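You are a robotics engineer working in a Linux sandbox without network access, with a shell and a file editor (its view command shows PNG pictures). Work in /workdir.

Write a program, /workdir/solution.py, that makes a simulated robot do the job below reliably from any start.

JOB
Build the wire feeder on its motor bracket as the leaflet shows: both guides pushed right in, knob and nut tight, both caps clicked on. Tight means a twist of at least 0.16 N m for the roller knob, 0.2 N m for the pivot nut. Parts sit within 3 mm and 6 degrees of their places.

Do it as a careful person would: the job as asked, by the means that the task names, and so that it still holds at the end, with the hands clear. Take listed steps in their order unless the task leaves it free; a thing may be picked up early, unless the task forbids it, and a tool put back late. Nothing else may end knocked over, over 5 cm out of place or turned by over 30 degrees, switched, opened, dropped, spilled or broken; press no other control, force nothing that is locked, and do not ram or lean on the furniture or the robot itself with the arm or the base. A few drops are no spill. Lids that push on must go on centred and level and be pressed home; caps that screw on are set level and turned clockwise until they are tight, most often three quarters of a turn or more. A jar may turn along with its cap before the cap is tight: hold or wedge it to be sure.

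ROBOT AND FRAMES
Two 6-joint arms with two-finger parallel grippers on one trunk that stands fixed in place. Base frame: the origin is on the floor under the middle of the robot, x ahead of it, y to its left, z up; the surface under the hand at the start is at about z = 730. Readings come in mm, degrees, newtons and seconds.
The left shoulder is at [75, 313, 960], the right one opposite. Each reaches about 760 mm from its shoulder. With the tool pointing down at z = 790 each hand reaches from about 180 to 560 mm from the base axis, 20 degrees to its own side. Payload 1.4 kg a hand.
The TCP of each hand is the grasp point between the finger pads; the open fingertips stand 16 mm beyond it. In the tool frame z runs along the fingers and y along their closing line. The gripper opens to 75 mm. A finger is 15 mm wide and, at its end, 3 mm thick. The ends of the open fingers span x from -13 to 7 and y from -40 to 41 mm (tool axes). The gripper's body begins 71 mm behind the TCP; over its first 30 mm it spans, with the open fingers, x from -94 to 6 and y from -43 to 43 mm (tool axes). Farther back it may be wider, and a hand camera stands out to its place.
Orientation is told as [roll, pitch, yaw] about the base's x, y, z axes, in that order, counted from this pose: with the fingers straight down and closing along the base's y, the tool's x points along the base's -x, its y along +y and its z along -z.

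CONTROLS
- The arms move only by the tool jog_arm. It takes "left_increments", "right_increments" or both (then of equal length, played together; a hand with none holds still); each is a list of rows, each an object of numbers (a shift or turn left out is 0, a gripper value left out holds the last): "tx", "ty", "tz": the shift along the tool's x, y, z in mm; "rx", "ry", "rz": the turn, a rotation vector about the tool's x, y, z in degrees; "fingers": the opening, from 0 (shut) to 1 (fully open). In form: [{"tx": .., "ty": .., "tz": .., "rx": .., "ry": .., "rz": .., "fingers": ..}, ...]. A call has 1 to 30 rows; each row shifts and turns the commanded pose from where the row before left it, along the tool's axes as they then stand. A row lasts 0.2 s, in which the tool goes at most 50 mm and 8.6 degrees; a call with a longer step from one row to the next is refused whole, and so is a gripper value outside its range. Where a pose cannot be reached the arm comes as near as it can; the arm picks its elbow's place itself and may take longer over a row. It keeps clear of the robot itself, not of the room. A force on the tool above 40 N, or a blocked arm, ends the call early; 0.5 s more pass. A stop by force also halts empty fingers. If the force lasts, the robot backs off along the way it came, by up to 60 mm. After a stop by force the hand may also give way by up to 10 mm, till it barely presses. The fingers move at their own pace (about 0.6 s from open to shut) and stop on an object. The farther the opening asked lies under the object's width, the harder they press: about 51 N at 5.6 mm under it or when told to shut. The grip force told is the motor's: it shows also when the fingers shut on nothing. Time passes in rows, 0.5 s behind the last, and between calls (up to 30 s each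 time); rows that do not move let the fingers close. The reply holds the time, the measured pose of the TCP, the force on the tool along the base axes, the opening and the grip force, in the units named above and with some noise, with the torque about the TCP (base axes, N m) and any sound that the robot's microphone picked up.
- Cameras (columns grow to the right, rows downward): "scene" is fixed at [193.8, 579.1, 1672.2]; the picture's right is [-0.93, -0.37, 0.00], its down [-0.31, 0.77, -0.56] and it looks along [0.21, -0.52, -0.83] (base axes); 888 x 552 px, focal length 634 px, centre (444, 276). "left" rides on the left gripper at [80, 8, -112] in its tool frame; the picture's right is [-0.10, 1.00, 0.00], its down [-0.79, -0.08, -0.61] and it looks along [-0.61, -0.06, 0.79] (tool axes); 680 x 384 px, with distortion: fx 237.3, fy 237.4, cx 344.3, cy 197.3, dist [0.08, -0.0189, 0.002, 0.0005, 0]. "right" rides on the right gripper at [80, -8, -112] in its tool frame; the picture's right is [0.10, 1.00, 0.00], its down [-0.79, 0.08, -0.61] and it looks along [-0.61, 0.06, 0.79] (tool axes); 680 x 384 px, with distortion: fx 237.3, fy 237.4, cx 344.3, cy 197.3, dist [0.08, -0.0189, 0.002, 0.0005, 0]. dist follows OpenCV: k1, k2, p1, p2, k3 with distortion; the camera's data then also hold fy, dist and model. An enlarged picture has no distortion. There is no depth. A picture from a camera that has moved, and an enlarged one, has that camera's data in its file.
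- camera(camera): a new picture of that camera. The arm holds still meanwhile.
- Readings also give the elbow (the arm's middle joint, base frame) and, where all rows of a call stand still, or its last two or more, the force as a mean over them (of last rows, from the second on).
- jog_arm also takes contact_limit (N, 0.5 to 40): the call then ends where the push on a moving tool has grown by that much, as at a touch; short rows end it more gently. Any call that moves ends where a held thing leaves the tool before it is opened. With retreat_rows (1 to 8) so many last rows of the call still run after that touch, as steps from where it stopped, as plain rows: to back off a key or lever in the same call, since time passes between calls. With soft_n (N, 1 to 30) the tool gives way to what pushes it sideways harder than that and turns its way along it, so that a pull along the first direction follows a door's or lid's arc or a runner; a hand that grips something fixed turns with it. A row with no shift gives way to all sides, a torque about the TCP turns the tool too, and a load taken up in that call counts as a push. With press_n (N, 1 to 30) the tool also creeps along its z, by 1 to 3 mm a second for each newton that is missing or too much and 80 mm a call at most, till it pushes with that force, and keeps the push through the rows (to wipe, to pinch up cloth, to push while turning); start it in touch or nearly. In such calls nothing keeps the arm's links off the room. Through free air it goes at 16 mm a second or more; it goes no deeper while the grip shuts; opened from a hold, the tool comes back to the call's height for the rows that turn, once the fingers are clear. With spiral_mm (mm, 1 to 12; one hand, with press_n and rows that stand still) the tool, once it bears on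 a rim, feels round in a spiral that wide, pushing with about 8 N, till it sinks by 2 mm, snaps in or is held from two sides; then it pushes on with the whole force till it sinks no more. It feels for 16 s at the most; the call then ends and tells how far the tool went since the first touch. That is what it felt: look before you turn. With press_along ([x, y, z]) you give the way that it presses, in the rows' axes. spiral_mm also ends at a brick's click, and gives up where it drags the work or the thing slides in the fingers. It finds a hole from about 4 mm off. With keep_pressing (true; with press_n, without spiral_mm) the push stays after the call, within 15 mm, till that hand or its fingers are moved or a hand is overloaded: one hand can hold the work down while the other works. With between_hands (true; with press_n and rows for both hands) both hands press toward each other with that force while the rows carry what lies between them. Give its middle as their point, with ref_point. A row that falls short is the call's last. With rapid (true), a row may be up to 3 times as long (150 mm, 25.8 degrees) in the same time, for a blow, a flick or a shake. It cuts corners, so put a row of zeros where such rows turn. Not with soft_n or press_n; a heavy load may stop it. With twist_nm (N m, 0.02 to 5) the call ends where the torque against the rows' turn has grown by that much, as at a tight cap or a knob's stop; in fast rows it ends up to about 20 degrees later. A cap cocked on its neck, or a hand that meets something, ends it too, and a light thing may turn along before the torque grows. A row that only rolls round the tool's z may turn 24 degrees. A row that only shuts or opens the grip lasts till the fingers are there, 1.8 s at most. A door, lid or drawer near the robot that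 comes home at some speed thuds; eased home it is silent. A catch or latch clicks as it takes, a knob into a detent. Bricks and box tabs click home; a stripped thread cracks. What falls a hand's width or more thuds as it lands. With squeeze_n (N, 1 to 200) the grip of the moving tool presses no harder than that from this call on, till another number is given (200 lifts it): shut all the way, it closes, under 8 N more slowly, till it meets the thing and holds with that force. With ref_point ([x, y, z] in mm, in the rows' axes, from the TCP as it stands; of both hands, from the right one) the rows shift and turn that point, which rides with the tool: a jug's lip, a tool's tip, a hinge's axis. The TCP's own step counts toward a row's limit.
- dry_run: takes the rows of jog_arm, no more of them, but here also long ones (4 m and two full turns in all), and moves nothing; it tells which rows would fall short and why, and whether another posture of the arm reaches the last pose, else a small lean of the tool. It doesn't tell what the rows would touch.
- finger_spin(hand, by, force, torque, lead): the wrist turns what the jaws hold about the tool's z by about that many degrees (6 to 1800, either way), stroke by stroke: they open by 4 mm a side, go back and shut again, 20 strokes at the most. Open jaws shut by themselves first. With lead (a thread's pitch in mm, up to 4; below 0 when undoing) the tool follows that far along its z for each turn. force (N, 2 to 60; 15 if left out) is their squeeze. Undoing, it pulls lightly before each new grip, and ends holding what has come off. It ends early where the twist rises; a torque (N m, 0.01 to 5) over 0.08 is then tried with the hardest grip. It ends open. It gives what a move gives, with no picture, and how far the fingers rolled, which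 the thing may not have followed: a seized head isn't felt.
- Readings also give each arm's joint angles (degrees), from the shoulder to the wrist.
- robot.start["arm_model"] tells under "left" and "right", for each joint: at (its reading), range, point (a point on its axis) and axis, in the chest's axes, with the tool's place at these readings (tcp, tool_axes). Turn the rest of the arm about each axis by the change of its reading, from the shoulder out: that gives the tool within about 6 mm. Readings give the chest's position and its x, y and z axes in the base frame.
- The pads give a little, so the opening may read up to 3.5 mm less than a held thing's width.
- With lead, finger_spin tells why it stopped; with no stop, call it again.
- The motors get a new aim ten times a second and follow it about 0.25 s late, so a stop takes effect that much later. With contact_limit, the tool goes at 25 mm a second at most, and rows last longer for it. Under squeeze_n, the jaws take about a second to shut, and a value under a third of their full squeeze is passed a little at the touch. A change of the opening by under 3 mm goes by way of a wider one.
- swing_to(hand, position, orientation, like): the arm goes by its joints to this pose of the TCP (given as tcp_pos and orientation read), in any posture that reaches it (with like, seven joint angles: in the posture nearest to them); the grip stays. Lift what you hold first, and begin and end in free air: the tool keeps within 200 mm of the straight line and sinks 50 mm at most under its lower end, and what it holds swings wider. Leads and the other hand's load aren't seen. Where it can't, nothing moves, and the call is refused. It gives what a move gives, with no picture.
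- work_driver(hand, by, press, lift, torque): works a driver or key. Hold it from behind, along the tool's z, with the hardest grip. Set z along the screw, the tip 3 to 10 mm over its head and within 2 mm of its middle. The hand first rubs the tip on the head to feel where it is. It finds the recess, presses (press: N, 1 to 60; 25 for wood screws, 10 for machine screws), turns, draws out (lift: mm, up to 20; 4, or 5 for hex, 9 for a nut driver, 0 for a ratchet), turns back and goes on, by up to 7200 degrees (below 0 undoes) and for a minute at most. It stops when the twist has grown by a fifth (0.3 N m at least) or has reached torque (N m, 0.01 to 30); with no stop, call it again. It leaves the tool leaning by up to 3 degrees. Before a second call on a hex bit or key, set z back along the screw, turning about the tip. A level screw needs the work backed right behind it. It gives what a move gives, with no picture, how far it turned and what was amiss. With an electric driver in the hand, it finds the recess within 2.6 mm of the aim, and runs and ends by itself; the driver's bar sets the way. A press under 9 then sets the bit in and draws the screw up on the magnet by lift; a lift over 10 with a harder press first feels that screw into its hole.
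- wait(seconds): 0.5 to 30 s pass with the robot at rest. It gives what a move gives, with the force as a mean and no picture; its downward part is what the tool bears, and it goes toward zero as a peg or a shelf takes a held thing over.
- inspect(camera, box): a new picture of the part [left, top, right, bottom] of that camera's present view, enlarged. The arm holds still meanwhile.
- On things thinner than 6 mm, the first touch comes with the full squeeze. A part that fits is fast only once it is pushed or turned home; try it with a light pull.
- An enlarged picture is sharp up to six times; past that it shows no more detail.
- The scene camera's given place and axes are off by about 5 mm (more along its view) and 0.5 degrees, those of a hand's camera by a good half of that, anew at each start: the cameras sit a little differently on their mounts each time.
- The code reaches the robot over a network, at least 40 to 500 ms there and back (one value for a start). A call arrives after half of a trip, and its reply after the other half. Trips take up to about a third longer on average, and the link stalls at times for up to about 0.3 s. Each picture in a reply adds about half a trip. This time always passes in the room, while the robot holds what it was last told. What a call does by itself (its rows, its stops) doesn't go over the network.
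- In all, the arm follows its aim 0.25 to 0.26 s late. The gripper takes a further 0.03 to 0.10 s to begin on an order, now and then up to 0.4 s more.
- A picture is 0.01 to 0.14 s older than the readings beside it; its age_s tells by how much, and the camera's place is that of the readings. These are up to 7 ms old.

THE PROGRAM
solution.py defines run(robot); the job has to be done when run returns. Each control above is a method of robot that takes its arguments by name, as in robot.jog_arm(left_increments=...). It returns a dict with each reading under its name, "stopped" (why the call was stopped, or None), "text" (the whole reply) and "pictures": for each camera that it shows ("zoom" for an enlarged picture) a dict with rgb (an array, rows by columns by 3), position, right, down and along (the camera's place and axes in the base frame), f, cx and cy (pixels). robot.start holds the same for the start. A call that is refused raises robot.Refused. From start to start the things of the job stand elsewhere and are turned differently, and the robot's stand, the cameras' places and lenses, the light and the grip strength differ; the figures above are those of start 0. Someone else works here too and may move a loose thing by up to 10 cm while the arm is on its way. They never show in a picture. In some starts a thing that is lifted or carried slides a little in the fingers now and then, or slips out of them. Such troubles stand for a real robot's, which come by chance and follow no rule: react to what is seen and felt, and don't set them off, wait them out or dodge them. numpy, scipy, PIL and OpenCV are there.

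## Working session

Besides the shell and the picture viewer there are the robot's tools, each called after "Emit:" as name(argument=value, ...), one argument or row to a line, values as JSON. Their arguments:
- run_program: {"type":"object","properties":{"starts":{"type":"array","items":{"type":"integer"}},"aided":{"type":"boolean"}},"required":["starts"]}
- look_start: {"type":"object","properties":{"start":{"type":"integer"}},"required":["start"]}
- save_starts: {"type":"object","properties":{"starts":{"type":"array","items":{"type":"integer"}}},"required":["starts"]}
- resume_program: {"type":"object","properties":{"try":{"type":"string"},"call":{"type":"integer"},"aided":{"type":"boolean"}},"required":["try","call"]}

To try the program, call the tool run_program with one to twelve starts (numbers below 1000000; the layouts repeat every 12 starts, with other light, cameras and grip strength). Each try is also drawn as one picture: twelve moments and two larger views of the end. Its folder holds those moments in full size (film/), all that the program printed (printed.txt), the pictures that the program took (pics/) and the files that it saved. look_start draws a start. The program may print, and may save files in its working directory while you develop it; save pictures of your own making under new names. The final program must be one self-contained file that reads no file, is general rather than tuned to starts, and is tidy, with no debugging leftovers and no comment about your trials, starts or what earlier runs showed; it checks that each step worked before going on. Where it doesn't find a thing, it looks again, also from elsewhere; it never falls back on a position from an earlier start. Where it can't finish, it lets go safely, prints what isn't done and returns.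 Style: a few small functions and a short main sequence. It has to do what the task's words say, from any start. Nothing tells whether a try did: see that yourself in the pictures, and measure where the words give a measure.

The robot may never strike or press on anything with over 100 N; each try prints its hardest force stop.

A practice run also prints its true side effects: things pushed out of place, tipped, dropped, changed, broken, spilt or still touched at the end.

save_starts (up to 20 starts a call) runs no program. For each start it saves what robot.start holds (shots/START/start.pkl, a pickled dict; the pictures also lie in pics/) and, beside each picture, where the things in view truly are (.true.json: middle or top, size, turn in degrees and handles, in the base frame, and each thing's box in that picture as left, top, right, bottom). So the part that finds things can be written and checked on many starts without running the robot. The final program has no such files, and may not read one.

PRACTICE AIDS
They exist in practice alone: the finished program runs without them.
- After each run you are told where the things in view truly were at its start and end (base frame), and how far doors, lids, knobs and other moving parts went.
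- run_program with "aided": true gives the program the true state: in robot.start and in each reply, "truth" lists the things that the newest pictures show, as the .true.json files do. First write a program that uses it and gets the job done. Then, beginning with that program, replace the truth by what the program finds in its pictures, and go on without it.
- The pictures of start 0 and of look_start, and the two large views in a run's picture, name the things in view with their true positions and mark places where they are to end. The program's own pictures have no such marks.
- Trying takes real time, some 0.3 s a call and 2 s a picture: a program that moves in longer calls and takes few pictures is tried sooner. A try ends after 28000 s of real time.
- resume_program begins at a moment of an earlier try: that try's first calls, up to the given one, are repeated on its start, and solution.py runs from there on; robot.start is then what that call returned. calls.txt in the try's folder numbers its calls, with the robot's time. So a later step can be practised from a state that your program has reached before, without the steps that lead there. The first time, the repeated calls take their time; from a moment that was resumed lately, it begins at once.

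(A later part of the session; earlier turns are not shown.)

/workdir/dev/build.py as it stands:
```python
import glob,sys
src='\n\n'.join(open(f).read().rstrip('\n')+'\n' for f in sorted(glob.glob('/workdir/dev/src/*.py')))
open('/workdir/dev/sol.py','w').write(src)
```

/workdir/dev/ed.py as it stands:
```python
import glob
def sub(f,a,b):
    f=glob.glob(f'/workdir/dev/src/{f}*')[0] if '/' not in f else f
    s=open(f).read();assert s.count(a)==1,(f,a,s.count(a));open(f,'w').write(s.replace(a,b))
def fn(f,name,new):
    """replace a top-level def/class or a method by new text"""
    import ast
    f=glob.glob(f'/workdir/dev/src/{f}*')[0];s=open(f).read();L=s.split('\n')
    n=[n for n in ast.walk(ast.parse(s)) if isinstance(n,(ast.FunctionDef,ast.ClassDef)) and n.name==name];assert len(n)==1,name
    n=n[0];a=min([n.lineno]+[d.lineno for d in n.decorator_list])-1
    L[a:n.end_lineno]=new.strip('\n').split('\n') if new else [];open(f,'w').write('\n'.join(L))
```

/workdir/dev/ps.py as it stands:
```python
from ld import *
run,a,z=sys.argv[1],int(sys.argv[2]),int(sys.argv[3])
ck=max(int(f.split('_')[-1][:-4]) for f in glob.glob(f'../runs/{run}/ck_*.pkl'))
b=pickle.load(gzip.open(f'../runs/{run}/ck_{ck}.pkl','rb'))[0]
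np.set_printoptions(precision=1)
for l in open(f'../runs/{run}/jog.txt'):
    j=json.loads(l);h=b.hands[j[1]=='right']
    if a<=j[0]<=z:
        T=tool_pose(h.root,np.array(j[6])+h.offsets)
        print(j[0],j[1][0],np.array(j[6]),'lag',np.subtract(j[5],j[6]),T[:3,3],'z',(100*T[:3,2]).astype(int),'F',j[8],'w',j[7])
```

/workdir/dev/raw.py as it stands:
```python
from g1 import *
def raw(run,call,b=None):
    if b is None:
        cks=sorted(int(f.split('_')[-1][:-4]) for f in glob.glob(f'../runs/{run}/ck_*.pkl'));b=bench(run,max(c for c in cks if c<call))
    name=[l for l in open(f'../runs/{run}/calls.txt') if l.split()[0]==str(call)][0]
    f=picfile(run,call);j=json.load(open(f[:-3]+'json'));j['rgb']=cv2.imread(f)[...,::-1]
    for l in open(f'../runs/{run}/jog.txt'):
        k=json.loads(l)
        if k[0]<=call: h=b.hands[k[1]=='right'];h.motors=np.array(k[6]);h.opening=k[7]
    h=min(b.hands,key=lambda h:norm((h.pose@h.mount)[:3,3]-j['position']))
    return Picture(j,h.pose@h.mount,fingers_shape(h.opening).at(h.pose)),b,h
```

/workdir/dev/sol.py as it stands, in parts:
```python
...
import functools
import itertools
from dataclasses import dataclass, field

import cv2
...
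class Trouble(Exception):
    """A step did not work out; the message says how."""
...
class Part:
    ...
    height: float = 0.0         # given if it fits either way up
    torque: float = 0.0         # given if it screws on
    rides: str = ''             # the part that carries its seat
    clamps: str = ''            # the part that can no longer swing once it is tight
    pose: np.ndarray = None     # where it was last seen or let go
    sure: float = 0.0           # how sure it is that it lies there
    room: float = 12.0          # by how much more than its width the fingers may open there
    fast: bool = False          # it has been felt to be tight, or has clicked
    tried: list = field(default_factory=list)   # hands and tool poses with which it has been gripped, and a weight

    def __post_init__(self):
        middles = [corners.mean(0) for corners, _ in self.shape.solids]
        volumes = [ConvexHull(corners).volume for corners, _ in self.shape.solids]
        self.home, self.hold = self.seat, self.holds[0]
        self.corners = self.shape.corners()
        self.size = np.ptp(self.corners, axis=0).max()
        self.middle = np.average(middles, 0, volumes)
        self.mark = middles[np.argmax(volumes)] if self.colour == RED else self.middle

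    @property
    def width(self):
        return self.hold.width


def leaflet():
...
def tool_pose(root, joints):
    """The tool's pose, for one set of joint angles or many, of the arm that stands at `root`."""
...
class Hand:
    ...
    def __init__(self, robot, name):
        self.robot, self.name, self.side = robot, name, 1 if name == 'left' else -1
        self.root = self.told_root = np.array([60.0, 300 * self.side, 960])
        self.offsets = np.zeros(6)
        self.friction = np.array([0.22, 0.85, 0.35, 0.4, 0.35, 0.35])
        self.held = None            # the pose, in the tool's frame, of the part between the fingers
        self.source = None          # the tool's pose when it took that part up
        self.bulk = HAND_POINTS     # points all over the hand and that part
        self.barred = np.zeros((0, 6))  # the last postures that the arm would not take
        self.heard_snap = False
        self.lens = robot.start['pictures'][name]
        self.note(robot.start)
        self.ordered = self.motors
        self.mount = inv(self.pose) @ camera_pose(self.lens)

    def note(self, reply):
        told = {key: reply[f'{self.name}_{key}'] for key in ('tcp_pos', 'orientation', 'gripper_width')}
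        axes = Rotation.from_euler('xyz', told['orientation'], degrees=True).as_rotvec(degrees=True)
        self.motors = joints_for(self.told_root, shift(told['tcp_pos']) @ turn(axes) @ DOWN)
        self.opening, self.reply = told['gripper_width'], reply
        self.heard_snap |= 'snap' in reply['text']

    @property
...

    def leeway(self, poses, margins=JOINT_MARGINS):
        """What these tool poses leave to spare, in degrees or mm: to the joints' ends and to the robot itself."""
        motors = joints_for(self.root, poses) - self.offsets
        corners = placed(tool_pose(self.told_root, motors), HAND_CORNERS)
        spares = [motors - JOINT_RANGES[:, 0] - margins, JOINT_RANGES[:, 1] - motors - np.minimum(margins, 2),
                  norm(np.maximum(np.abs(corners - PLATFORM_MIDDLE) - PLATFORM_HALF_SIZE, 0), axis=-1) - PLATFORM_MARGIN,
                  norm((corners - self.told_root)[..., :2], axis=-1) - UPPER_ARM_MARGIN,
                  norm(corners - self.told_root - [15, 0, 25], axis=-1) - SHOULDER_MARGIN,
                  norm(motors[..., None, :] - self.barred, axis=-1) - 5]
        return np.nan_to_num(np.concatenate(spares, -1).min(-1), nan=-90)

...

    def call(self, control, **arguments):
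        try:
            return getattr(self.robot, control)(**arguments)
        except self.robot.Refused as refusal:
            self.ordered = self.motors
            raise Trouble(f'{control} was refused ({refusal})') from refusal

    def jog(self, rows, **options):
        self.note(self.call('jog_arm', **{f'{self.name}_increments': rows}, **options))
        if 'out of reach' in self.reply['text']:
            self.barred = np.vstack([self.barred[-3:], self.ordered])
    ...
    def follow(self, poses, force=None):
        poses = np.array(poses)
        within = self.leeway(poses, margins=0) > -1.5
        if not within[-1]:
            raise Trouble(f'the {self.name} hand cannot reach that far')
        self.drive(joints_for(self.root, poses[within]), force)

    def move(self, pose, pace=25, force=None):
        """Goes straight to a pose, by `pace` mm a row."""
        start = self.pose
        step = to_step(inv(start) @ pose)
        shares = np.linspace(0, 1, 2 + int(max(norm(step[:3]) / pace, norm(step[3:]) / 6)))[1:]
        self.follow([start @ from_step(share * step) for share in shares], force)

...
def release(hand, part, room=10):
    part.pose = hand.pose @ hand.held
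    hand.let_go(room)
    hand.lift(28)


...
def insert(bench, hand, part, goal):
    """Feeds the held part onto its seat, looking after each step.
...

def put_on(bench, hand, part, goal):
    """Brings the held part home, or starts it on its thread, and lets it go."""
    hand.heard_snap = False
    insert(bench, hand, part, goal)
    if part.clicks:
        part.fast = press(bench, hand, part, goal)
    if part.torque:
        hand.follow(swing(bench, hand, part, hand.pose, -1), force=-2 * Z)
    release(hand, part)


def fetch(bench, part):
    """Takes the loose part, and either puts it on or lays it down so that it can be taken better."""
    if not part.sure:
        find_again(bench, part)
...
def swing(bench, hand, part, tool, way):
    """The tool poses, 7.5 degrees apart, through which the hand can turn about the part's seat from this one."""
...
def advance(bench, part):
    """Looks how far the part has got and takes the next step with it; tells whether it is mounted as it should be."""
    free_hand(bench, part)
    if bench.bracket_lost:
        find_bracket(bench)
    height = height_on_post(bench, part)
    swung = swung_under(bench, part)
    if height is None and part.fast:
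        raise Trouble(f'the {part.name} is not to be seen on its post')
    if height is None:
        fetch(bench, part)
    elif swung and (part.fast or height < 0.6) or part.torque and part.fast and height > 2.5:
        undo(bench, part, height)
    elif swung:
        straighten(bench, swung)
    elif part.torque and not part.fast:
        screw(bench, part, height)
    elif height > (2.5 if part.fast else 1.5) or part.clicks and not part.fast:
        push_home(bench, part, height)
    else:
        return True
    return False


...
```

View /workdir/runs/043_start79/film.png

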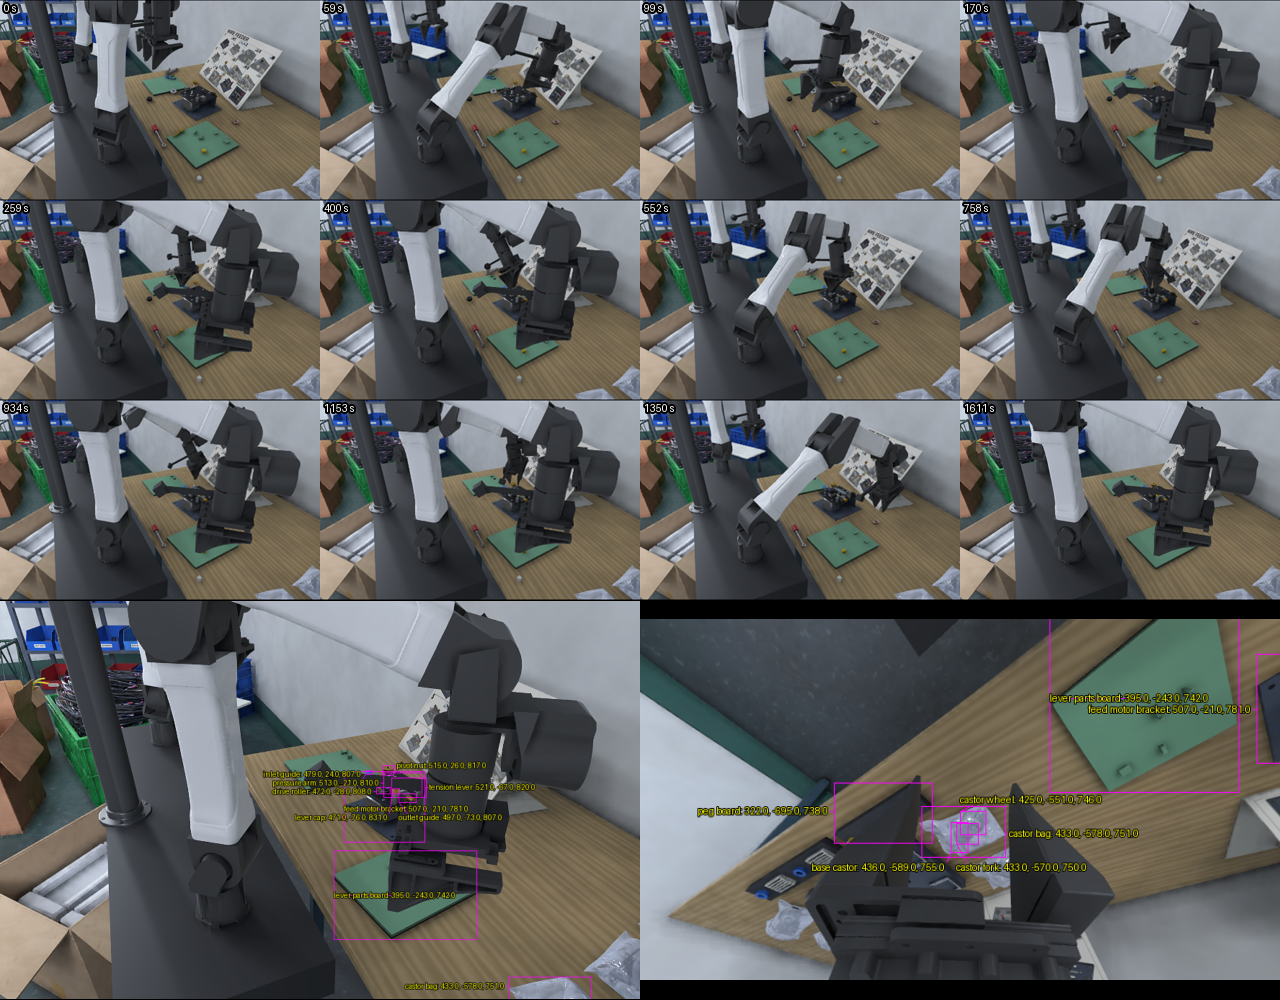

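```bash
cd /workdir/dev; grep -a -h -o "heard: .*" ../runs/0[234]*/o.txt | sort | uniq -c; grep -a "pop" ../runs/0*/o.txt | cut -c1-120; python3 ps.py 043_start80 938 950; python3 - <<'E'
from raw import *
np.set_printoptions(precision=1)
for run in sorted(glob.glob('../runs/04[013]*')):
    J=[json.loads(l) for l in open(run+'/jog.txt')]
    for i,j in enumerate(J):
        if any('snap' in s for s in j[10]):
            root=np.array([60,300 if j[1]=='left' else -300,960.]);k=J[i+1];p=J[i-1]
            P=lambda q:tool_pose(root,np.array(q))[:3,3]
            print(run[8:],j[0],'F',np.array(j[8]),'->',np.array(k[8]),'step',P(j[6])-P(p[6]),'relax',P(k[6])-P(j[6]),'aim',P(k[5])-P(k[6]),'open',P(J[i+2][6])-P(k[6]),k[10])
E
```

```text
      2 heard: pop']
      1 heard: snap', 'stops so far: 2, the hardest at 44 N']
    114 heard: snap']
      1 heard: thud', 'stopped in row 10 (left hand): the held thing left the tool; the commanded pose is now the measured one']
      1 heard: thud', 'stopped in row 14 (left hand): the held thing left the tool; the commanded pose is now the measured one']
      2 heard: thud', 'stopped in row 9 (left hand): the held thing left the tool; the commanded pose is now the measured one']
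      1 heard: thud', 'stops so far: 1, the hardest at 40 N']
     13 heard: thud']
../runs/040_start50/o.txt:[879] SAID ['heard: pop']
../runs/043_start80/o.txt:[947] SAID ['heard: pop']
938 r [ 36.3  52.2  60.3  66.9   0.1 -95.4] lag [ 0.  -0.7  0.9 -0.9 -0.2 -0.3] [419.8  19.1 841. ] z [  2   0 -99] F [3.6, 2.7, 1.6] w 13.0
941 r [ 36.5  52.7  59.6  67.4  -0.2 -95.7] lag [ 0.3  0.8  0.7 -1.1 -0.8 -0.5] [419.8  19.9 840.5] z [  2  -1 -99] F [2.6, 0.4, 2.1] w 13.0
944 r [ 36.4  52.8  59.6  67.7  -0.3 -95.5] lag [ 0.1  1.9  1.1 -0.2 -1.3 -0.1] [419.3  18.7 839.7] z [  1  -1 -99] F [-3.1, -3.7, 4.2] w 13.0
945 r [ 36.4  52.8  59.7  67.5  -0.3 -95.6] lag [ 0.   2.9  1.5  0.2 -2.1  0.1] [419.7  18.5 838.8] z [  1  -1 -99] F [-1.0, -0.5, 8.1] w 13.0
946 r [ 36.4  52.8  59.9  67.3  -0.4 -95.6] lag [ 0.   4.   1.9  0.3 -2.7  0. ] [419.6  18.  838. ] z [  2  -2 -99] F [1.7, 1.1, 10.3] w 13.0
947 r [ 36.5  52.7  59.6  67.6  -0.  -95.6] lag [-0.1  0.1  0.3 -0.3 -0.4 -0. ] [418.9  19.8 840.6] z [  1  -1 -99] F [-2.7, -1.5, 1.6] w 13.0
948 r [ 36.5  52.7  59.5  67.7  -0.1 -95.6] lag [-0.1  0.   0.5 -0.4 -0.3 -0. ] [419.2  19.7 840.7] z [  1  -1 -99] F [-0.9, -0.2, 0.0] w 23.0
949 r [ 36.5  51.8  55.4  73.    0.  -95.6] lag [ 0.  -0.9 -0.9  0.8 -0.1 -0. ] [418.3  19.5 866.5] z [  1  -1 -99] F [-5.5, -4.3, -2.2] w 23.0
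040_start48 869 F [-3.4 -3.5 12.1] -> [ 2.6  2.  -0.1] step [-1.  -0.5 -1.4] relax [ 2.3 -0.1  2.9] aim [-2.3  0.1 -2.9] open [-0.2 -0.2  0.9] []
040_start48 978 F [-7.2 -3.5  8.2] -> [7.1 6.  2.3] step [-0.8 -1.1 -1.9] relax [0.7 2.  3.3] aim [-0.7 -2.  -3.3] open [ 0.5 -0.9 -0.2] []
040_start49 863 F [-0.8 -1.6 11.3] -> [-2.1 -0.2  0.1] step [-0.1 -0.7 -1.4] relax [-0.2  0.5  1.9] aim [ 0.2 -0.5 -1.9] open [ 0.4  0.2 -0.3] []
040_start49 959 F [ 1.3 -0.2 11.6] -> [-0.9  0.  -1.9] step [-0.3  0.1 -1.4] relax [ 1.4 -1.4  1.7] aim [-1.4  1.4 -1.7] open [-0.4  0.5 -0.4] []
040_start50 802 F [-2.4 -2.4 11.6] -> [-1.3 -0.7  0.4] step [-1.   0.4 -1.6] relax [0.1 0.9 2.6] aim [-0.1 -0.9 -2.6] open [ 0.2 -0.1 -0.1] []
040_start50 878 F [ 0.9  0.  19. ] -> [-1.4 -1.4  2.5] step [-0.4  0.7 -0.5] relax [ 2.4 -1.5  3.3] aim [-2.4  1.5 -3.3] open [-0.2  0.5  0.2] ['heard: pop']
040_start50 880 F [ 0.8 -0.5  0.9] -> [-0.3 -0.4 -2.3] step [-0.2  0.5  0.2] relax [ 0.7 -0.9 26.1] aim [-0.3  1.4  8.4] open [ -85.1 -379.8   91. ] []
040_start51 810 F [-3.9 -4.7  8.1] -> [2.6 2.6 1.3] step [-1.1  0.3 -1.1] relax [ 1.3 -0.2  0.8] aim [-1.3  0.2 -0.8] open [-0.1  0.  -0.1] []
040_start52 831 F [-1.1 -1.5 11.2] -> [-1.3 -0.1  0.2] step [-0.2  0.1 -1.4] relax [-0.4  0.3  2. ] aim [ 0.4 -0.3 -2. ] open [ 0.5  0.1 -0.1] []
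040_start52 909 F [-1.2 -0.7 12.8] -> [ 1.1 -0.8  1.7] step [-0.6  0.2 -1.2] relax [ 1.  -0.6  1.5] aim [-1.   0.6 -1.5] open [-0.   0.4 -0.1] []
040_start53 872 F [ 1.   1.3 10. ] -> [3.8 2.6 1.3] step [-0.1 -0.5 -1.4] relax [0.7 1.  1.6] aim [-0.7 -1.  -1.6] open [-0.1  0.  -0.2] []
040_start53 1068 F [-0.6 -1.   0.2] -> [-4.2 -2.5 -3.2] step [-1.5 -0.1  0.2] relax [-1.4 -0.5 28.5] aim [1.6 0.6 8.5] open [-195.8 -365.9   93.6] []
040_start54 873 F [-5.5 -3.6 10.5] -> [-3.6 -1.7 -0.3] step [-0.4 -0.7 -1.4] relax [0.4 0.7 1.4] aim [-0.4 -0.7 -1.4] open [-0.1  0.3 -0. ] []
040_start54 980 F [ 2.   0.5 12.5] -> [4.9 1.9 0.1] step [ 0.1 -0.3 -1.1] relax [0.6 0.7 1.3] aim [-0.6 -0.7 -1.3] open [-0.3 -0.4 -0.3] []
040_start55 891 F [-1.8 -0.4  9.5] -> [4.5 3.4 2.5] step [-1.   1.9 -1.7] relax [ 1.  -0.4  2. ] aim [-1.   0.4 -2. ] open [-0.6 -0.5 -1.3] []
040_start55 964 F [ 6.2  3.3 10.1] -> [5.7 3.7 0.6] step [-0.1 -0.6 -1.2] relax [ 1.1 -0.7  1.2] aim [-1.1  0.7 -1.2] open [ 0.1 -0.5 -0.2] []
040_start56 811 F [2.1 2.5 9.1] -> [1.8 3.2 1.3] step [-0.6  0.3 -1.1] relax [ 0.8 -0.1  1.3] aim [-0.8  0.1 -1.3] open [-0.3  0.1 -0.1] []
040_start56 884 F [-2.4 -1.2 11.5] -> [ 1.9  3.8 -0.3] step [ 0.8 -0.9 -1.6] relax [0.1 1.1 2.2] aim [-0.1 -1.1 -2.2] open [-0.3  0.3 -0.1] []
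040_start57 729 F [-3.6 -2.2 13.3] -> [ 1.6 -0.5 -0.5] step [ 0.  -0.5 -1. ] relax [-0.1  1.   2.1] aim [ 0.1 -1.  -2.1] open [ 0.5 -0.1 -0.3] []
040_start57 835 F [ 2.2  0.6 13.2] -> [ 0.3 -0.4 -1.5] step [-0.6  0.3 -0.9] relax [0.2 1.  1.2] aim [-0.2 -1.  -1.2] open [ 0.1 -0.4 -0.3] []
040_start59 870 F [ 4.1  1.3 10.5] -> [0.1 0.9 0.3] step [ 0.5 -1.2 -1.7] relax [-0.3  0.6  1.5] aim [ 0.3 -0.6 -1.5] open [0.1 0.  0. ] []
040_start59 965 F [-2.9 -1.2  9.7] -> [-0.1 -1.1  0.2] step [-1.   0.1 -1.1] relax [0.5 1.5 1.6] aim [-0.5 -1.5 -1.6] open [-0.2 -0.2 -0.5] []
041_start60 1013 F [-4.8 -4.6  6.9] -> [-0.4 -0.7 -0.6] step [-1.2  0.5 -1.6] relax [ 1.5 -0.2  2. ] aim [-1.5  0.2 -2. ] open [ 0.1 -0.2 -0.5] []
041_start60 1164 F [-3.5 -2.4  9.8] -> [6.5 4.3 2.3] step [-1.1  0.9 -1.7] relax [0.7 1.1 3.2] aim [-0.7 -1.1 -3.2] open [ 0.1 -0.6  0. ] []
041_start61 752 F [3.5 1.3 6.9] -> [4.5 0.5 0. ] step [-0.2 -0.9 -1.3] relax [0.2 0.7 1.4] aim [-0.2 -0.7 -1.4] open [ 0.1 -0.4 -0.2] []
041_start61 955 F [ 3.6  1.  10.1] -> [0.8 0.5 1. ] step [ 0.1 -0.3 -1.1] relax [ 0.3 -0.9  1.2] aim [-0.3  0.9 -1.2] open [-0.2  0.4  0.1] []
041_start62 821 F [1.8 2.  9.8] -> [-4.2 -3.7 -2.5] step [-0.6  0.2 -1.5] relax [-0.5  0.8  2.6] aim [ 0.5 -0.8 -2.6] open [ 0.4  0.2 -0.2] []
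041_start62 893 F [ 0.1 -0.6 10.8] -> [4.6 3.  0.7] step [ 0.5 -0.5 -1.5] relax [-0.5  1.8  2. ] aim [ 0.5 -1.8 -2. ] open [-0.2 -0.2 -0.4] []
041_start63 884 F [-1.7 -2.9 10.6] -> [ 2.8  2.1 -0.8] step [-0.1 -0.9 -1.6] relax [1.3 0.5 1.1] aim [-1.3 -0.5 -1.1] open [-0.2 -0.1 -0.1] []
041_start63 978 F [-3.3 -1.4  8.8] -> [4.6 2.8 2.2] step [-0.2 -0.6 -1.1] relax [0.7 0.4 1. ] aim [-0.7 -0.4 -1. ] open [-0.7 -0.7 -1.7] []
041_start65 911 F [6.2 4.3 8.7] -> [ 6.3  3.9 -1.4] step [-0.1 -1.2 -1.2] relax [0.7 1.3 1. ] aim [-0.7 -1.3 -1. ] open [ 0.2 -1.1 -0.4] []
041_start65 990 F [ 1.1 -0.1 11.1] -> [ 3.   1.6 -0.6] step [-0.2 -0.1 -0.9] relax [0.7 0.4 1.3] aim [-0.7 -0.4 -1.3] open [-0.7  0.7 -0.2] []
041_start66 811 F [-4.5 -3.4  9.9] -> [-1.8 -1.3 -0.1] step [ 0.1 -1.3 -1.2] relax [0.5 0.9 1.1] aim [-0.5 -0.9 -1.1] open [-0.1  0.1 -0. ] []
041_start66 913 F [-1.  -1.1  9.9] -> [ 1.   1.2 -2.2] step [ 0.  -0.8 -1.3] relax [0.7 0.4 1.3] aim [-0.7 -0.4 -1.3] open [ 0.1 -0.3 -0.2] []
041_start68 757 F [ 1.7 -0.2 11.5] -> [-5.1 -7.  -0.7] step [ 0.3  0.7 -1.4] relax [ 1.9 -1.4  1.6] aim [-1.9  1.4 -1.6] open [0.3 0.4 0.2] []
041_start68 929 F [0.8 1.4 8.8] -> [-5.4 -3.6  2. ] step [ 0.  -0.8 -1.7] relax [-1.1  1.3  1.6] aim [ 1.1 -1.3 -1.6] open [0.2 0.3 0.3] []
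041_start69 749 F [ 0.2 -1.7  7.8] -> [6.6 1.8 0.7] step [-0.5 -0.2 -1.9] relax [0.7 0.5 1.6] aim [-0.7 -0.5 -1.6] open [-0.5  0.1 -0.2] []
041_start69 842 F [-1.7 -0.8 12. ] -> [ 0.4 -1.5  2.8] step [-0.7  0.4 -1.3] relax [0.4 1.2 1.6] aim [-0.4 -1.2 -1.6] open [ 0.  -0.3  0.1] []
041_start70 827 F [-1.4  0.4 10.4] -> [-10.4  -5.   -0.7] step [-0.4  0.1 -1.6] relax [-1.7  1.8  3. ] aim [ 1.7 -1.8 -3. ] open [ 2.4  1.  -0.2] []
041_start70 1051 F [-0.2 -1.6  1.1] -> [ 2.4  0.8 -2.2] step [ 0.2 -0.1  0.1] relax [-1.2 -0.3 28.4] aim [2.1 0.9 7.9] open [-147.6 -420.5   91.2] []
041_start71 888 F [ 4.5  2.2 11.1] -> [ 0.2  0.1 -0.4] step [ 0.5 -1.1 -1.3] relax [-0.2  0.7  2. ] aim [ 0.2 -0.7 -2. ] open [0.5 0.3 0. ] []
041_start71 1004 F [-1.  -1.9  7.4] -> [ 0.8 -0.8 -1.9] step [-0.2 -1.3 -1.7] relax [-0.3  1.4  1.5] aim [ 0.3 -1.4 -1.5] open [-0.9 -1.1 -1.2] []
043_start72 877 F [-1.8 -2.8  9.6] -> [ 2.8  3.2 -0.4] step [-1.1  0.2 -1.5] relax [ 1.6 -0.6  2.6] aim [-1.6  0.6 -2.6] open [-0.8 -1.  -1.6] []
043_start72 1049 F [ 5.5  2.6 14. ] -> [ 3.3  3.4 -0.3] step [-0.1 -1.  -1.5] relax [-0.3  1.4  2.7] aim [ 0.3 -1.4 -2.7] open [-0.4  0.4 -0.4] []
043_start73 781 F [0.4 0.8 9.7] -> [ 0.2  0.7 -0.4] step [-0.1 -0.  -1.2] relax [0.1 1.2 1.6] aim [-0.1 -1.2 -1.6] open [ 0.1 -0.3 -0.1] []
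043_start73 865 F [ 2.2  0.  10.3] -> [-2.6 -1.3  0.2] step [-0.6  0.2 -1.1] relax [ 0.7 -0.6  1.2] aim [-0.7  0.6 -1.2] open [0.1 0.3 0. ] []
043_start74 807 F [-1.7 -1.6 10.6] -> [ 2.7  0.9 -1. ] step [-0.6  0.8 -1.3] relax [0.4 0.8 2.2] aim [-0.4 -0.8 -2.2] open [-0.2 -0.1 -0.1] []
043_start74 904 F [ 2.1  1.4 11.1] -> [ 1.1  0.9 -1.1] step [-0.9  0.2 -1.5] relax [ 1.2 -1.   1.9] aim [-1.2  1.  -1.9] open [-0.   1.2 -0.3] []
043_start75 830 F [ 3.2  1.3 10.7] -> [-6.5 -5.4 -3.1] step [-0.2 -0.  -0.9] relax [ 1.  -0.6  1. ] aim [-1.   0.6 -1. ] open [ 0.1  0.9 -0. ] []
043_start75 909 F [-1.7  0.1 14.2] -> [-1.9 -2.5  0.7] step [-1.2  0.4 -1. ] relax [0.7 1.1 1.1] aim [-0.7 -1.1 -1.1] open [-1.4 -0.6 -2.6] []
043_start76 897 F [-0.1 -0.5 12.8] -> [ 2.   0.4 -0.5] step [-0.3 -0.1 -1. ] relax [-0.4  1.   1.9] aim [ 0.4 -1.  -1.9] open [ 0.5 -0.2 -0.1] []
043_start76 999 F [-0.7  0.3  0.4] -> [ 0.  -2.2 -3.4] step [ 0.3 -0.3  0.5] relax [-1.5 -0.8 28.7] aim [2.4 1.5 5.6] open [ 11.  104.7  19.1] []
043_start77 1105 F [-3.5 -2.6  9.8] -> [ 5.5  3.3 -0.9] step [-0.5 -0.3 -1.2] relax [1.  0.6 1.3] aim [-1.  -0.6 -1.3] open [-0.4  0.4 -0.2] []
043_start77 1207 F [-0.5 -0.2  9.4] -> [ 0.3 -0.5 -1.8] step [ 0.1 -0.4 -1.1] relax [-0.4  1.7  1.3] aim [ 0.4 -1.7 -1.3] open [ 0.5 -0.4 -0.2] []
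043_start78 847 F [-0.1 -0.3 11.4] -> [ 1.3  1.  -0.4] step [ 0.5 -0.6 -1.1] relax [0.5 0.7 1.2] aim [-0.5 -0.7 -1.2] open [-0.1  0.1 -0.1] []
043_start78 959 F [-0.2  0.6  9.4] -> [ 0.   0.6 -2.7] step [-0.3 -0.6 -1.2] relax [-0.1  0.9  1.2] aim [ 0.1 -0.9 -1.2] open [ 0.   0.4 -0.2] []
043_start79 896 F [-1.8 -1.2 11.2] -> [ 3.3  1.2 -0.1] step [-0.1 -1.  -1.4] relax [0.7 1.  2.4] aim [-0.7 -1.  -2.4] open [ 0.4 -1.  -0.4] []
043_start79 983 F [1.1 0.9 8.1] -> [2.5 1.9 0. ] step [-0.1  0.4 -1.2] relax [ 1.  -0.3  2.2] aim [-1.   0.3 -2.2] open [-0.6 -0.2 -1. ] []
043_start80 867 F [ 2.1  4.1 13.5] -> [5.3 7.6 2.7] step [-0.   0.6 -1.2] relax [0.8 0.6 2.2] aim [-0.8 -0.6 -2.2] open [ 0.  -1.3 -0.8] []
043_start80 946 F [ 1.7  1.1 10.3] -> [-2.7 -1.5  1.6] step [-0.1 -0.5 -0.8] relax [-0.7  1.8  2.6] aim [ 0.7 -1.8 -2.6] open [ 0.3 -0.1  0.1] ['heard: pop']
043_start81 719 F [-1.8 -0.9 12.2] -> [-2.9  0.1 -0.5] step [-0.8  0.2 -1.3] relax [-0.3  1.3  1.7] aim [ 0.3 -1.3 -1.7] open [ 0.7 -0.8  0.1] []
043_start81 818 F [ 5.9 -0.1  8.4] -> [6.7 1.1 1.7] step [-0.3 -0.5 -1.2] relax [0.3 0.4 1. ] aim [-0.3 -0.4 -1. ] open [-1.  -0.1 -0.8] []
043_start82 823 F [ 7.   3.4 11.5] -> [-8.5 -3.1 -0.1] step [ 1.  -0.3 -1.4] relax [-1.2  0.7  2.8] aim [ 1.2 -0.7 -2.8] open [0.6 1.9 0.2] []
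043_start82 935 F [ 0.6  0.7 11.4] -> [ 0.1 -0.9 -1.6] step [ 0.6 -0.5 -1. ] relax [-0.5  1.4  1.9] aim [ 0.5 -1.4 -1.9] open [ 0.4 -0.8 -0.2] []
043_start83 892 F [-1.4 -0.7 12.8] -> [-6.8 -3.4 -1.7] step [ 0.2 -0.5 -1. ] relax [-0.1  1.   2.1] aim [ 0.1 -1.  -2.1] open [ 0.9 -0.3  0.2] []
043_start83 990 F [-2.  -2.3 11. ] -> [-3.7 -1.7 -1.1] step [-0.2 -0.  -1.5] relax [-0.   0.6  1.8] aim [ 0.  -0.6 -1.8] open [ 0.7 -0.2 -0.1] []
```

```bash
cd /workdir/dev; python3 - <<'E'
from ed import *
sub('00_',"import itertools\n","import itertools\nimport re\n")
sub('40_',"        self.heard_snap = False\n","        self.sounds = []            # of caps that snap on and pop off\n")
sub('40_',"        self.heard_snap |= 'snap' in reply['text']\n","")
fn('40_','call','''
    def call(self, control, **arguments):
        try:
            reply = getattr(self.robot, control)(**arguments)
        except self.robot.Refused as refusal:
            self.ordered = self.motors
            raise Trouble(f'{control} was refused ({refusal})') from refusal
        self.sounds += re.findall(r'\\b(?:snap|pop)\\b', reply['text'])
        return reply
''')
sub('40_',"""    def leeway(""","""    @property
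    def snapped(self):
        return self.sounds[-1:] == ['snap']

    def leeway(""")
fn('70_','press','''
def press(hand):
    """Presses a cap harder and harder, till it is heard to snap on."""
    for force in range(6, 28, 3):
        if not hand.snapped:
            hand.move(hand.pose, force=-force * Z)
            log('press', force)
''')
fn('70_','put_on','''
def put_on(bench, hand, part, goal):
    """Brings the held part home, or starts it on its thread, and lets it go."""
    hand.sounds.clear()
    insert(bench, hand, part, goal)
    if part.clicks:
        press(hand)
    if part.torque:
        hand.follow(swing(bench, hand, part, hand.pose, -1), force=-2 * Z)
    release(hand, part)
    if part.clicks:
        part.fast = hand.snapped or part.silent and not hand.sounds
        part.silent = not hand.sounds
''')
sub('20_',"""    tried: list""","""    silent: bool = False        # it made no sound under the hardest press; twice so, it has clicked before
    tried: list""")
sub('90_',"height > (2.5 if part.fast else 1.5) or part.clicks and not part.fast","height > (2.5 if part.fast and not part.silent else 1.5) or part.clicks and not part.fast")
E
python3 build.py; grep -a -h "seated .* cap" ../runs/04[013]*/o.txt | tr -d '[]' | awk '{print $3,$7}' | sort -k1,1 -k2,2n | tr '\n' ' '; echo; for r in "043_start73 140 205" "043_start77 170 251" "043_start80 130 191"; do echo $r; ./rg $r | grep -v held | cut -c1-110; done
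```

```text
bearing -2.93 bearing -2.4 bearing -2.24 bearing -2.13 bearing -2.13 bearing -1.05 bearing -0.82 bearing -0.77 bearing -0.73 bearing -0.73 bearing -0.7 bearing -0.62 bearing -0.43 bearing -0.42 bearing -0.35 bearing -0.32 bearing -0.31 bearing -0.22 bearing -0.19 bearing -0.15 bearing -0.14 bearing -0.11 bearing -0.1 bearing -0.06 bearing -0.05 bearing -0.03 bearing -0.01 bearing 0. bearing 0.01 bearing 0.02 bearing 0.02 bearing 0.04 bearing 0.04 bearing 0.09 bearing 0.11 bearing 0.17 bearing 0.25 bearing 0.28 bearing 0.3 bearing 0.3 bearing 0.3 bearing 0.32 bearing 0.34 bearing 0.39 bearing 0.69 bearing 0.94 bearing 0.99 bearing 1. bearing 1.07 bearing 1.22 bearing 1.28 bearing 1.31 bearing 1.51 bearing 1.74 bearing 2.44 bearing 2.68 bearing 3.1 bearing 3.44 bearing 3.45 lever -0.56 lever -0.35 lever -0.14 lever -0.01 lever 0.06 lever 0.18 lever 0.19 lever 0.19 lever 0.21 lever 0.21 lever 0.21 lever 0.26 lever 0.32 lever 0.42 lever 0.43 lever 0.46 lever 0.48 lever 0.53 lever 0.99 lever 1.01 lever 1.12 lever 1.19 lever 1.32 lever 1.38 lever 1.39 lever 1.43 lever 1.45 lever 1.58 lever 1.7 lever 1.71 lever 1.78 lever 1.82 
043_start73 140 205
[142] off [-1.49 0.25] 52.60 [ 0.85 -1.5 -0.42] [-0.3, 0.1, 3.1]
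[145] off [0.95 0.31] 40.95 [ 0.11 -0.23 0.21] [1.5, -0.8, 1.6]
[148] off [ 0.91 -0.78] 36.28 [ 0.13 -0.03 -0.05] [-2.1, -1.4, -0.3]
[151] off [ 0.73 -1.46] 31.89 [-0.05 0.18 -0.18] [-1.1, -0.7, -0.6]
[154] off [0.11 0.67] 29.72 [-0.16 -0.96 0.07] [-0.2, -1.9, 0.1]
[157] off [-1.29 0.29] 23.53 [0.16 4.62 0.3 ] [4.9, -0.6, 0.2]
[160] off [0.45 0.55] 17.75 [0.28 0.23 0.11] [-5.1, -2.5, 1.1]
[163] off [0.63 0.05] 12.20 [ 0.02 0.18 -0.2 ] [-3.9, -2.4, -0.2]
[166] off [0.13 0.25] 11.88 [ 0.41 0.44 -0.12] [2.2, -2.2, 0.2]
[169] off [1.16 0.19] 11.63 [ 0.39 -0.93 -0.08] [-3.7, -4.6, 0.5]
[172] off [1.16 0.13] 11.19 [ 0.3 -0.97 -0.09] [-1.4, -5.6, -0.6]
[175] off [ 1.04 -0.28] 10.39 [-0.1 -0.51 -0.42] [5.2, -3.8, -0.7]
[178] off [ 1.06 -0.49] 10.30 [-0.47 -0.47 -0.04] [4.5, 0.5, -0.7]
[181] off [ 1.06 -0.27] 10.22 [ 0.34 -0.28 2.18] [8.2, -1.4, -1.3]
[184] off [ 1.16 -0.17] 10.11 [ 0.45 -0.45 2.25] [0.2, -3.7, -3.0]
[187] off [ 1.5 -0.11] 9.55 [ 0.69 -0.86 2.14] [2.8, -3.5, -1.5]
[190] off [ 0.6 -0.3] 8.35 [0.18 0.59 2.44] [4.2, -4.0, -0.5]
[193] off [ 0.53 -0.22] 8.14 [0.45 0.57 2.45] [-3.2, -3.3, -0.8]
[196] off [ 1.28 -0.06] 8.33 [ 0.55 -0.78 2.54] [-4.4, -4.3, -2.1]
[199] off [ 1.11 -0.47] 7.64 [ 0.02 -0.36 2.33] [2.2, -4.3, -1.7]
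[202] off [ 1.01 -0.87] 6.69 [-0.97 -0. 1.47] [-1.0, -4.6, -2.0]
[205] off [ 0.98 -0.6 ] 6.48 [-0.41 0.35 2.4 ] [6.7, 0.8, -0.2]
[205] TROUBLE the outlet guide does not go on
[205] CHECKPOINT outlet guide t 219.00 cpu 47.97
043_start77 170 251
[171] off [-0.03 -0.26] -0.31 [-0.09 0.31 -0.26] [-4.3, 3.6, -0.3]
[174] CHECKPOINT inlet guide t 218.30 cpu 82.39
[176] seated inlet guide [-0.52 -0.21 0.42 -0.17 -0.46 0. ] 0.76
[176] CHECKPOINT outlet guide t 218.30 cpu 82.68
[176] plan outlet guide 5.07 direct 5.07 here 2.03 1 spin 180 tilt 67.50 4 hold 0
[181] loose outlet guide [ 439.63 -183.55 743.64] [-0.83 -0.55 0.1 ] moved [-1.05 3.73 2.8 ] 0.63
[181] plan outlet guide 1.15 direct 1.15 here -1.51 1 spin 180 tilt 67.50 4 hold 0
[184] near [-0.31 -0.45 0.71] 0.60
[186] at grip [ 1.8 1.64 -0.82 -0.24 0.67 -0.12]
[187] at grip [ 1.9 0.27 -1.08 -0.05 0.57 0.27]
[188] at grip [ 1.46 1.92 -0.87 -0.23 0.47 -0.02]
[189] closed 12.80 52.40
[191] seat cost 1.71
[194] off [-3.46 2.92] 52.69 [ 0.93 -0.39 0.17] [-0.7, -1.0, 2.7]
[197] off [ 0.88 -0.13] 41.81 [-0.01 -0.23 0.14] [-1.8, -1.5, 0.8]
[200] off [ 1.53 -1.22] 38.56 [-0.01 -0.28 -0.22] [-3.9, -1.2, 0.0]
[203] off [1.44 0.67] 33.95 [-0.05 0.24 -0.03] [-6.4, -2.2, -0.4]
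[206] off [ 0.99 -0.71] 29.23 [-0.2 -0.49 -0.05] [-4.7, -3.3, -0.7]
[209] off [ 0.81 -0.35] 23.74 [-0.23 -0.02 0.08] [-4.2, -1.8, 0.9]
[212] off [ 1.36 -0.4 ] 22.26 [-0.26 -0.06 -0.09] [-3.6, -1.8, -0.6]
[215] off [ 1.41 -0.44] 18.86 [-0.35 -0.1 -0.03] [-3.9, -2.4, 1.0]
[218] off [-1.56 -0.51] 15.53 [ 0.15 5.08 -0.19] [-3.9, -2.5, -0.6]
[221] off [ 1.04 -0.64] 9.80 [-0.07 -0.49 0.03] [-6.4, -3.8, -0.7]
[224] off [-0.2 -0.57] 9.19 [ 0.07 1.4 -0.38] [-6.3, -3.1, -0.3]
[227] off [ 1.56 -0.51] 9.16 [ 0.17 -1.11 -0.34] [-4.8, -4.3, -1.0]
[230] off [ 0.07 -0.49] 8.28 [ 0.31 1.17 -0.18] [7.9, -0.7, -2.4]
[233] off [ 0.72 -0.47] 7.65 [ 0.15 0.17 -0.56] [-6.6, -5.8, 0.4]
[236] off [ 0.58 -0.55] 7.47 [-0.16 0.52 0.12] [6.6, 2.9, -1.6]
[239] off [ 0.67 -0.4 ] 7.46 [0.04 0.24 1.88] [7.1, 0.6, -0.6]
[242] off [ 0.55 -0.3 ] 7.21 [0.26 0.38 2.07] [-3.7, -5.1, -0.2]
[245] off [ 0.73 -0.3 ] 6.63 [0.52 0.18 2.05] [-3.3, -5.6, 0.2]
[248] off [ 0.86 -0.48] 5.89 [ 0.12 -0.04 2.09] [1.3, -4.5, 0.8]
[251] off [ 0.67 -0.62] 5.83 [-0.29 0.3 2.63] [4.3, 1.5, -2.1]
[251] TROUBLE the outlet guide does not go on
[251] CHECKPOINT outlet guide t 291.20 cpu 88.37
043_start80 130 191
[132] loose outlet guide [ 395.64 -101.13 737.52] [ 0.72 0.69 -0.11] moved [ 2.08 2.59 -1.93] 0.53
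[132] plan outlet guide 6.46 direct 6.46 here 2.06 0 spin 0 tilt -90.00 2 hold 0
[135] near [-1.34 -0.72 0.73] 0.55
[137] at grip [-0.1 0.55 -0.83 -0.32 0.08 -0.01]
[138] closed 12.60 51.00
[140] seat cost 0.89
[143] off [ 0.63 -1.53] 45.71 [-0.42 1.06 0.06] [2.5, -1.0, 0.5]
[146] off [5.45 0.74] 42.36 [-0.45 -4.44 0.32] [7.0, -2.6, -0.6]
[149] off [-9.64 -2.13] 40.45 [ 0.77 4.31 -0.15] [-11.9, 6.7, -0.2]
[152] off [ 2.85 -0.27] 40.98 [-0.28 -5.1 -0.36] [7.7, -3.6, -0.5]
[155] off [-9.79 -2.03] 41.39 [ 0.67 4.13 -0.58] [-12.7, 5.7, -0.8]
[158] off [4.76 1.71] 41.66 [-0.21 -4.62 -0.06] [6.2, -4.0, -0.4]
[161] off [-4.82 -3.78] 41.96 [ 0.1 -1.86 -0.43] [-11.4, 5.6, -1.0]
[164] off [-8.52 0.93] 41.53 [0.4 4.8 0.17] [-9.9, 3.9, -1.5]
[167] off [6.29 3.01] 40.60 [-0.1 -4.69 0.33] [8.9, -4.2, -1.1]
[170] off [-8.22 -2.07] 41.82 [ 0.27 3.9 -0.42] [-8.3, 3.2, -2.0]
[173] off [8.02 1.83] 39.85 [-0.36 -4.52 0.3 ] [5.5, -2.9, -1.6]
[176] off [-6.88 -1.84] 40.58 [0.28 4.56 0.03] [-13.3, 6.2, -0.4]
[179] off [5.13 1.05] 41.77 [-0.31 -4.47 0.05] [12.1, -6.1, -0.6]
[182] off [-10.66 -2.7 ] 41.17 [ 0.55 4.27 -0.43] [0.7, -0.6, 0.4]
[185] off [7.17 0.73] 41.42 [-0.48 -4.22 0.11] [13.4, -6.0, -1.8]
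[188] off [-6.99 -1.39] 39.87 [ 0.18 4.46 -0.23] [-8.8, 3.8, -1.7]
[191] off [7.82 2.2 ] 41.52 [-0.35 -3.81 0.45] [10.3, -4.4, -0.6]
[191] TROUBLE the outlet guide does not go on
[191] CHECKPOINT outlet guide t 248.40 cpu 54.11
```

```bash
cd /workdir/dev; awk -F'[][]' '$2>=138 && $2<=162' ../runs/043_start80/o.txt | cut -c1-150; python3 ps.py 043_start80 138 162; ./rg 043_start80 191 250 | cut -c1-120 | grep -v held; awk -F'[][]' '$2>=152 && $2<=163' ../runs/043_start73/o.txt | cut -c1-150
```

```text
[138] closed 12.60 51.00
[140] held outlet guide [12.52  0.09 10.02] [-2.57  0.09 -1.29  0.58  5.83 -0.03] 0.83 73.27
[140] seat cost 0.89
[142] bracket left [ 0.34 -0.65 -2.29  0.11 -0.03 -0.14] 0.71
[143] held outlet guide [12.85  0.08  9.45] [-0.55 -0.02 -0.35 -0.06  0.73 -0.  ] 0.81 71.03
[143] off [ 0.63 -1.53] 45.71 [-0.42  1.06  0.06] [2.5, -1.0, 0.5]
[145] bracket left [-0.75 -1.33  0.87  0.02 -0.18 -0.18] 0.71
[146] held outlet guide [12.5   0.   10.66] [ 1.19 -0.07  0.41 -0.3  -4.78  0.04] 0.79 78.02
[146] off [5.45 0.74] 42.36 [-0.45 -4.44  0.32] [7.0, -2.6, -0.6]
[148] bracket left [-0.54  1.12  1.02 -0.17  0.42  0.13] 0.75
[149] held outlet guide [13.04  0.08  9.1 ] [-1.57  0.07 -0.49  0.2   5.36 -0.03] 0.80 71.45
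[149] off [-9.64 -2.13] 40.45 [ 0.77  4.31 -0.15] [-11.9, 6.7, -0.2]
[151] bracket left [ 0.04 -0.67 -1.    0.14 -0.23 -0.35] 0.70
[152] held outlet guide [12.27 -0.06 10.96] [ 1.8  -0.13  0.89 -0.25 -5.12  0.03] 0.84 78.59
[152] off [ 2.85 -0.27] 40.98 [-0.28 -5.1  -0.36] [7.7, -3.6, -0.5]
[154] bracket left [-0.65  1.59  0.06  0.08  0.24  0.21] 0.74
[155] held outlet guide [13.09  0.05  9.09] [-1.89  0.11 -0.77  0.17  5.15 -0.03] 0.79 71.23
[155] off [-9.79 -2.03] 41.39 [ 0.67  4.13 -0.58] [-12.7, 5.7, -0.8]
[157] bracket left [ 0.64 -1.95 -0.27 -0.1  -0.5   0.09] 0.69
[158] held outlet guide [12.31 -0.07 10.92] [ 1.78 -0.11  0.9  -0.28 -5.14  0.02] 0.82 76.10
[158] off [4.76 1.71] 41.66 [-0.21 -4.62 -0.06] [6.2, -4.0, -0.4]
[160] bracket left [-0.43  2.27  0.31  0.18  0.62  0.09] 0.73
[161] held outlet guide [12.38 -0.05 10.83] [-0.09  0.02 -0.07 -0.08 -0.23 -0.  ] 0.76 74.90
[161] off [-4.82 -3.78] 41.96 [ 0.1  -1.86 -0.43] [-11.4, 5.6, -1.0]
138 l [-42.9  72.3  44.   62.1  -5.2  86.9] lag [-0.1  0.7  1.1 -1.   0.3  0.3] [403.3 -93.7 748.8] z [ -8  -7 -99] F [-5.2, 6.2, 2.0] w 12.6
139 l [-42.8  69.8  41.5  67.2  -5.2  86.8] lag [-0.1 -1.3 -0.4  0.7 -0.   0.1] [403.9 -93.1 781.2] z [ -8  -7 -99] F [2.3, -1.4, -2.8] w 12.6
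141 l [-26.6  59.7  51.6  65.4   3.2  45.5] lag [ 0.3  0.1  1.1 -0.7  0.1 -0.5] [479.9  67.1 815.8] z [  3   2 -99] F [2.5, -1.0, 0.5] w 12.6
144 l [-27.2  57.6  55.1  63.5   4.   45.7] lag [-0.1 -1.4  1.6 -1.3  0.2  0.3] [474.9  66.  817.2] z [  4   2 -99] F [7.0, -2.6, -0.6] w 12.6
147 l [-26.5  61.3  47.   70.2   0.9  44.1] lag [ 0.4  1.8 -0.8  0.6 -0.5 -0.1] [475.1  63.7 824.4] z [ -1   0 -99] F [-11.9, 6.7, -0.2] w 12.6
150 l [-27.5  55.9  57.5  61.8   4.   45.5] lag [-0.  -0.5  0.3 -0.4  0.3  0.5] [473.2  64.5 820.4] z [  6   2 -99] F [7.7, -3.6, -0.5] w 12.6
153 l [-26.4  60.9  48.   69.4   0.9  43.9] lag [ 0.2  2.  -1.4  1.2 -0.5 -0.1] [475.2  64.3 823.7] z [ -1   0 -99] F [-12.7, 5.7, -0.8] w 12.6
156 l [-27.3  56.2  57.6  61.9   4.1  45.4] lag [-0.3 -0.7  0.3 -0.5  0.5  0.4] [473.   66.7 818.3] z [  5   2 -99] F [6.2, -4.0, -0.4] w 12.6
159 l [-26.6  60.7  48.1  69.2   1.4  44.4] lag [ 0.4  1.6 -0.6  0.8 -0.9 -0.5] [475.7  63.8 824.3] z [  0   0 -99] F [-11.4, 5.6, -1.0] w 12.6
162 l [-26.1  62.1  46.4  71.    0.8  43.8] lag [ 0.2  1.1 -0.1  0.1 -0.7 -0.2] [474.6  67.7 821.4] z [ -2   0 -99] F [-9.9, 3.9, -1.5] w 12.6
[191] off [7.82 2.2 ] 41.52 [-0.35 -3.81 0.45] [10.3, -4.4, -0.6]
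[191] TROUBLE the outlet guide does not go on
[191] CHECKPOINT outlet guide t 248.40 cpu 54.11
[192] stopover [373.38 251.67 746.93] [ 0.5 -0.86 0.1 ] 17.08 16.84
[201] blob [369.56 261.61 744. ] [('outlet guide', 0.6), ('pivot nut', 0.09), ('lever cap', 0.09)]
[201] plan outlet guide 2.81 direct 2.81 here 1.60 0 spin 0 tilt -90.00 2 hold 0
[204] loose outlet guide [372.81 251.59 744.3 ] [ 0.5 -0.86 0.1 ] moved [-0.25 -3.81 -0.74] 0.49
[204] plan outlet guide -1.00 direct -1.00 here -2.11 0 spin 0 tilt -90.00 2 hold 0
[207] near [-0.33 -1.07 0.11] 0.63
[209] at grip [ 1.13 -1.04 -0.32 0.42 0.33 -0.08]
[210] closed 12.60 50.60
[212] seat cost 1.07
[215] off [ 0.86 -1.24] 48.58 [-0.49 -5.13 -0.59] [-3.4, 1.4, 0.8]
[218] off [-2.74 -1.25] 40.39 [0.08 4.68 0.26] [-9.3, 3.8, -0.8]
[221] off [4.23 4. ] 41.99 [-0.43 0.6 0.48] [12.3, -6.5, -1.5]
[224] off [6.33 0.83] 39.65 [-0.13 -5.45 0.02] [5.9, -2.1, -0.5]
[227] off [-5.41 -2.35] 41.07 [0.27 4.49 0.16] [-5.9, 1.6, -0.4]
[230] off [1.23 3.11] 40.73 [-0.34 0.49 0.51] [9.8, -4.7, -0.3]
[233] off [0.84 1.89] 39.88 [-0.04 0.25 0.35] [6.8, -2.8, -2.1]
[236] off [-3.9 -2.78] 41.89 [ 0.42 -0.75 -0.5 ] [6.5, -2.9, -0.3]
[239] off [3.44 0.04] 38.55 [-0.1 -4.91 0.34] [1.4, 0.0, 0.8]
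[242] off [ 1.77 -1.98] 35.76 [-0.09 -0.72 -0.2 ] [-3.6, 1.7, 0.1]
[245] off [-1.24 1.08] 33.11 [0.18 5.4 0.33] [7.5, -3.4, -1.0]
[248] off [ 0.44 -0.66] 31.14 [-0.09 -0.32 0.09] [5.3, -2.6, -0.5]
[153] bracket right [-0.41  0.16  0.1   0.12  0.01 -0.05] 0.83
[154] held outlet guide [-12.95  -0.11  16.78] [-0.18  0.01 -0.08  0.1   0.73 -0.  ] 0.63 34.94
[154] off [0.11 0.67] 29.72 [-0.16 -0.96  0.07] [-0.2, -1.9, 0.1]
[156] bracket right [ 0.    0.11  0.21  0.   -0.01  0.04] 0.84
[157] held outlet guide [-14.59  -0.08  18.08] [-0.55  0.01 -2.02 -0.33 -4.97  0.05] 0.64 36.48
[157] off [-1.29  0.29] 23.53 [0.16 4.62 0.3 ] [4.9, -0.6, 0.2]
[159] bracket right [ 0.64 -0.36 -1.09 -0.13 -0.13 -0.02] 0.82
[160] held outlet guide [-15.29   0.03  19.16] [-0.81  0.11 -1.01 -0.06  0.13  0.  ] 0.76 46.53
[160] off [0.45 0.55] 17.75 [0.28 0.23 0.11] [-5.1, -2.5, 1.1]
[162] bracket right [-0.28 -0.    0.21  0.02  0.09  0.06] 0.80
[163] held outlet guide [-15.62   0.08  19.56] [-0.27  0.05 -0.43 -0.07 -0.14 -0.  ] 0.77 46.39
[163] off [0.63 0.05] 12.20 [ 0.02  0.18 -0.2 ] [-3.9, -2.4, -0.2]
```

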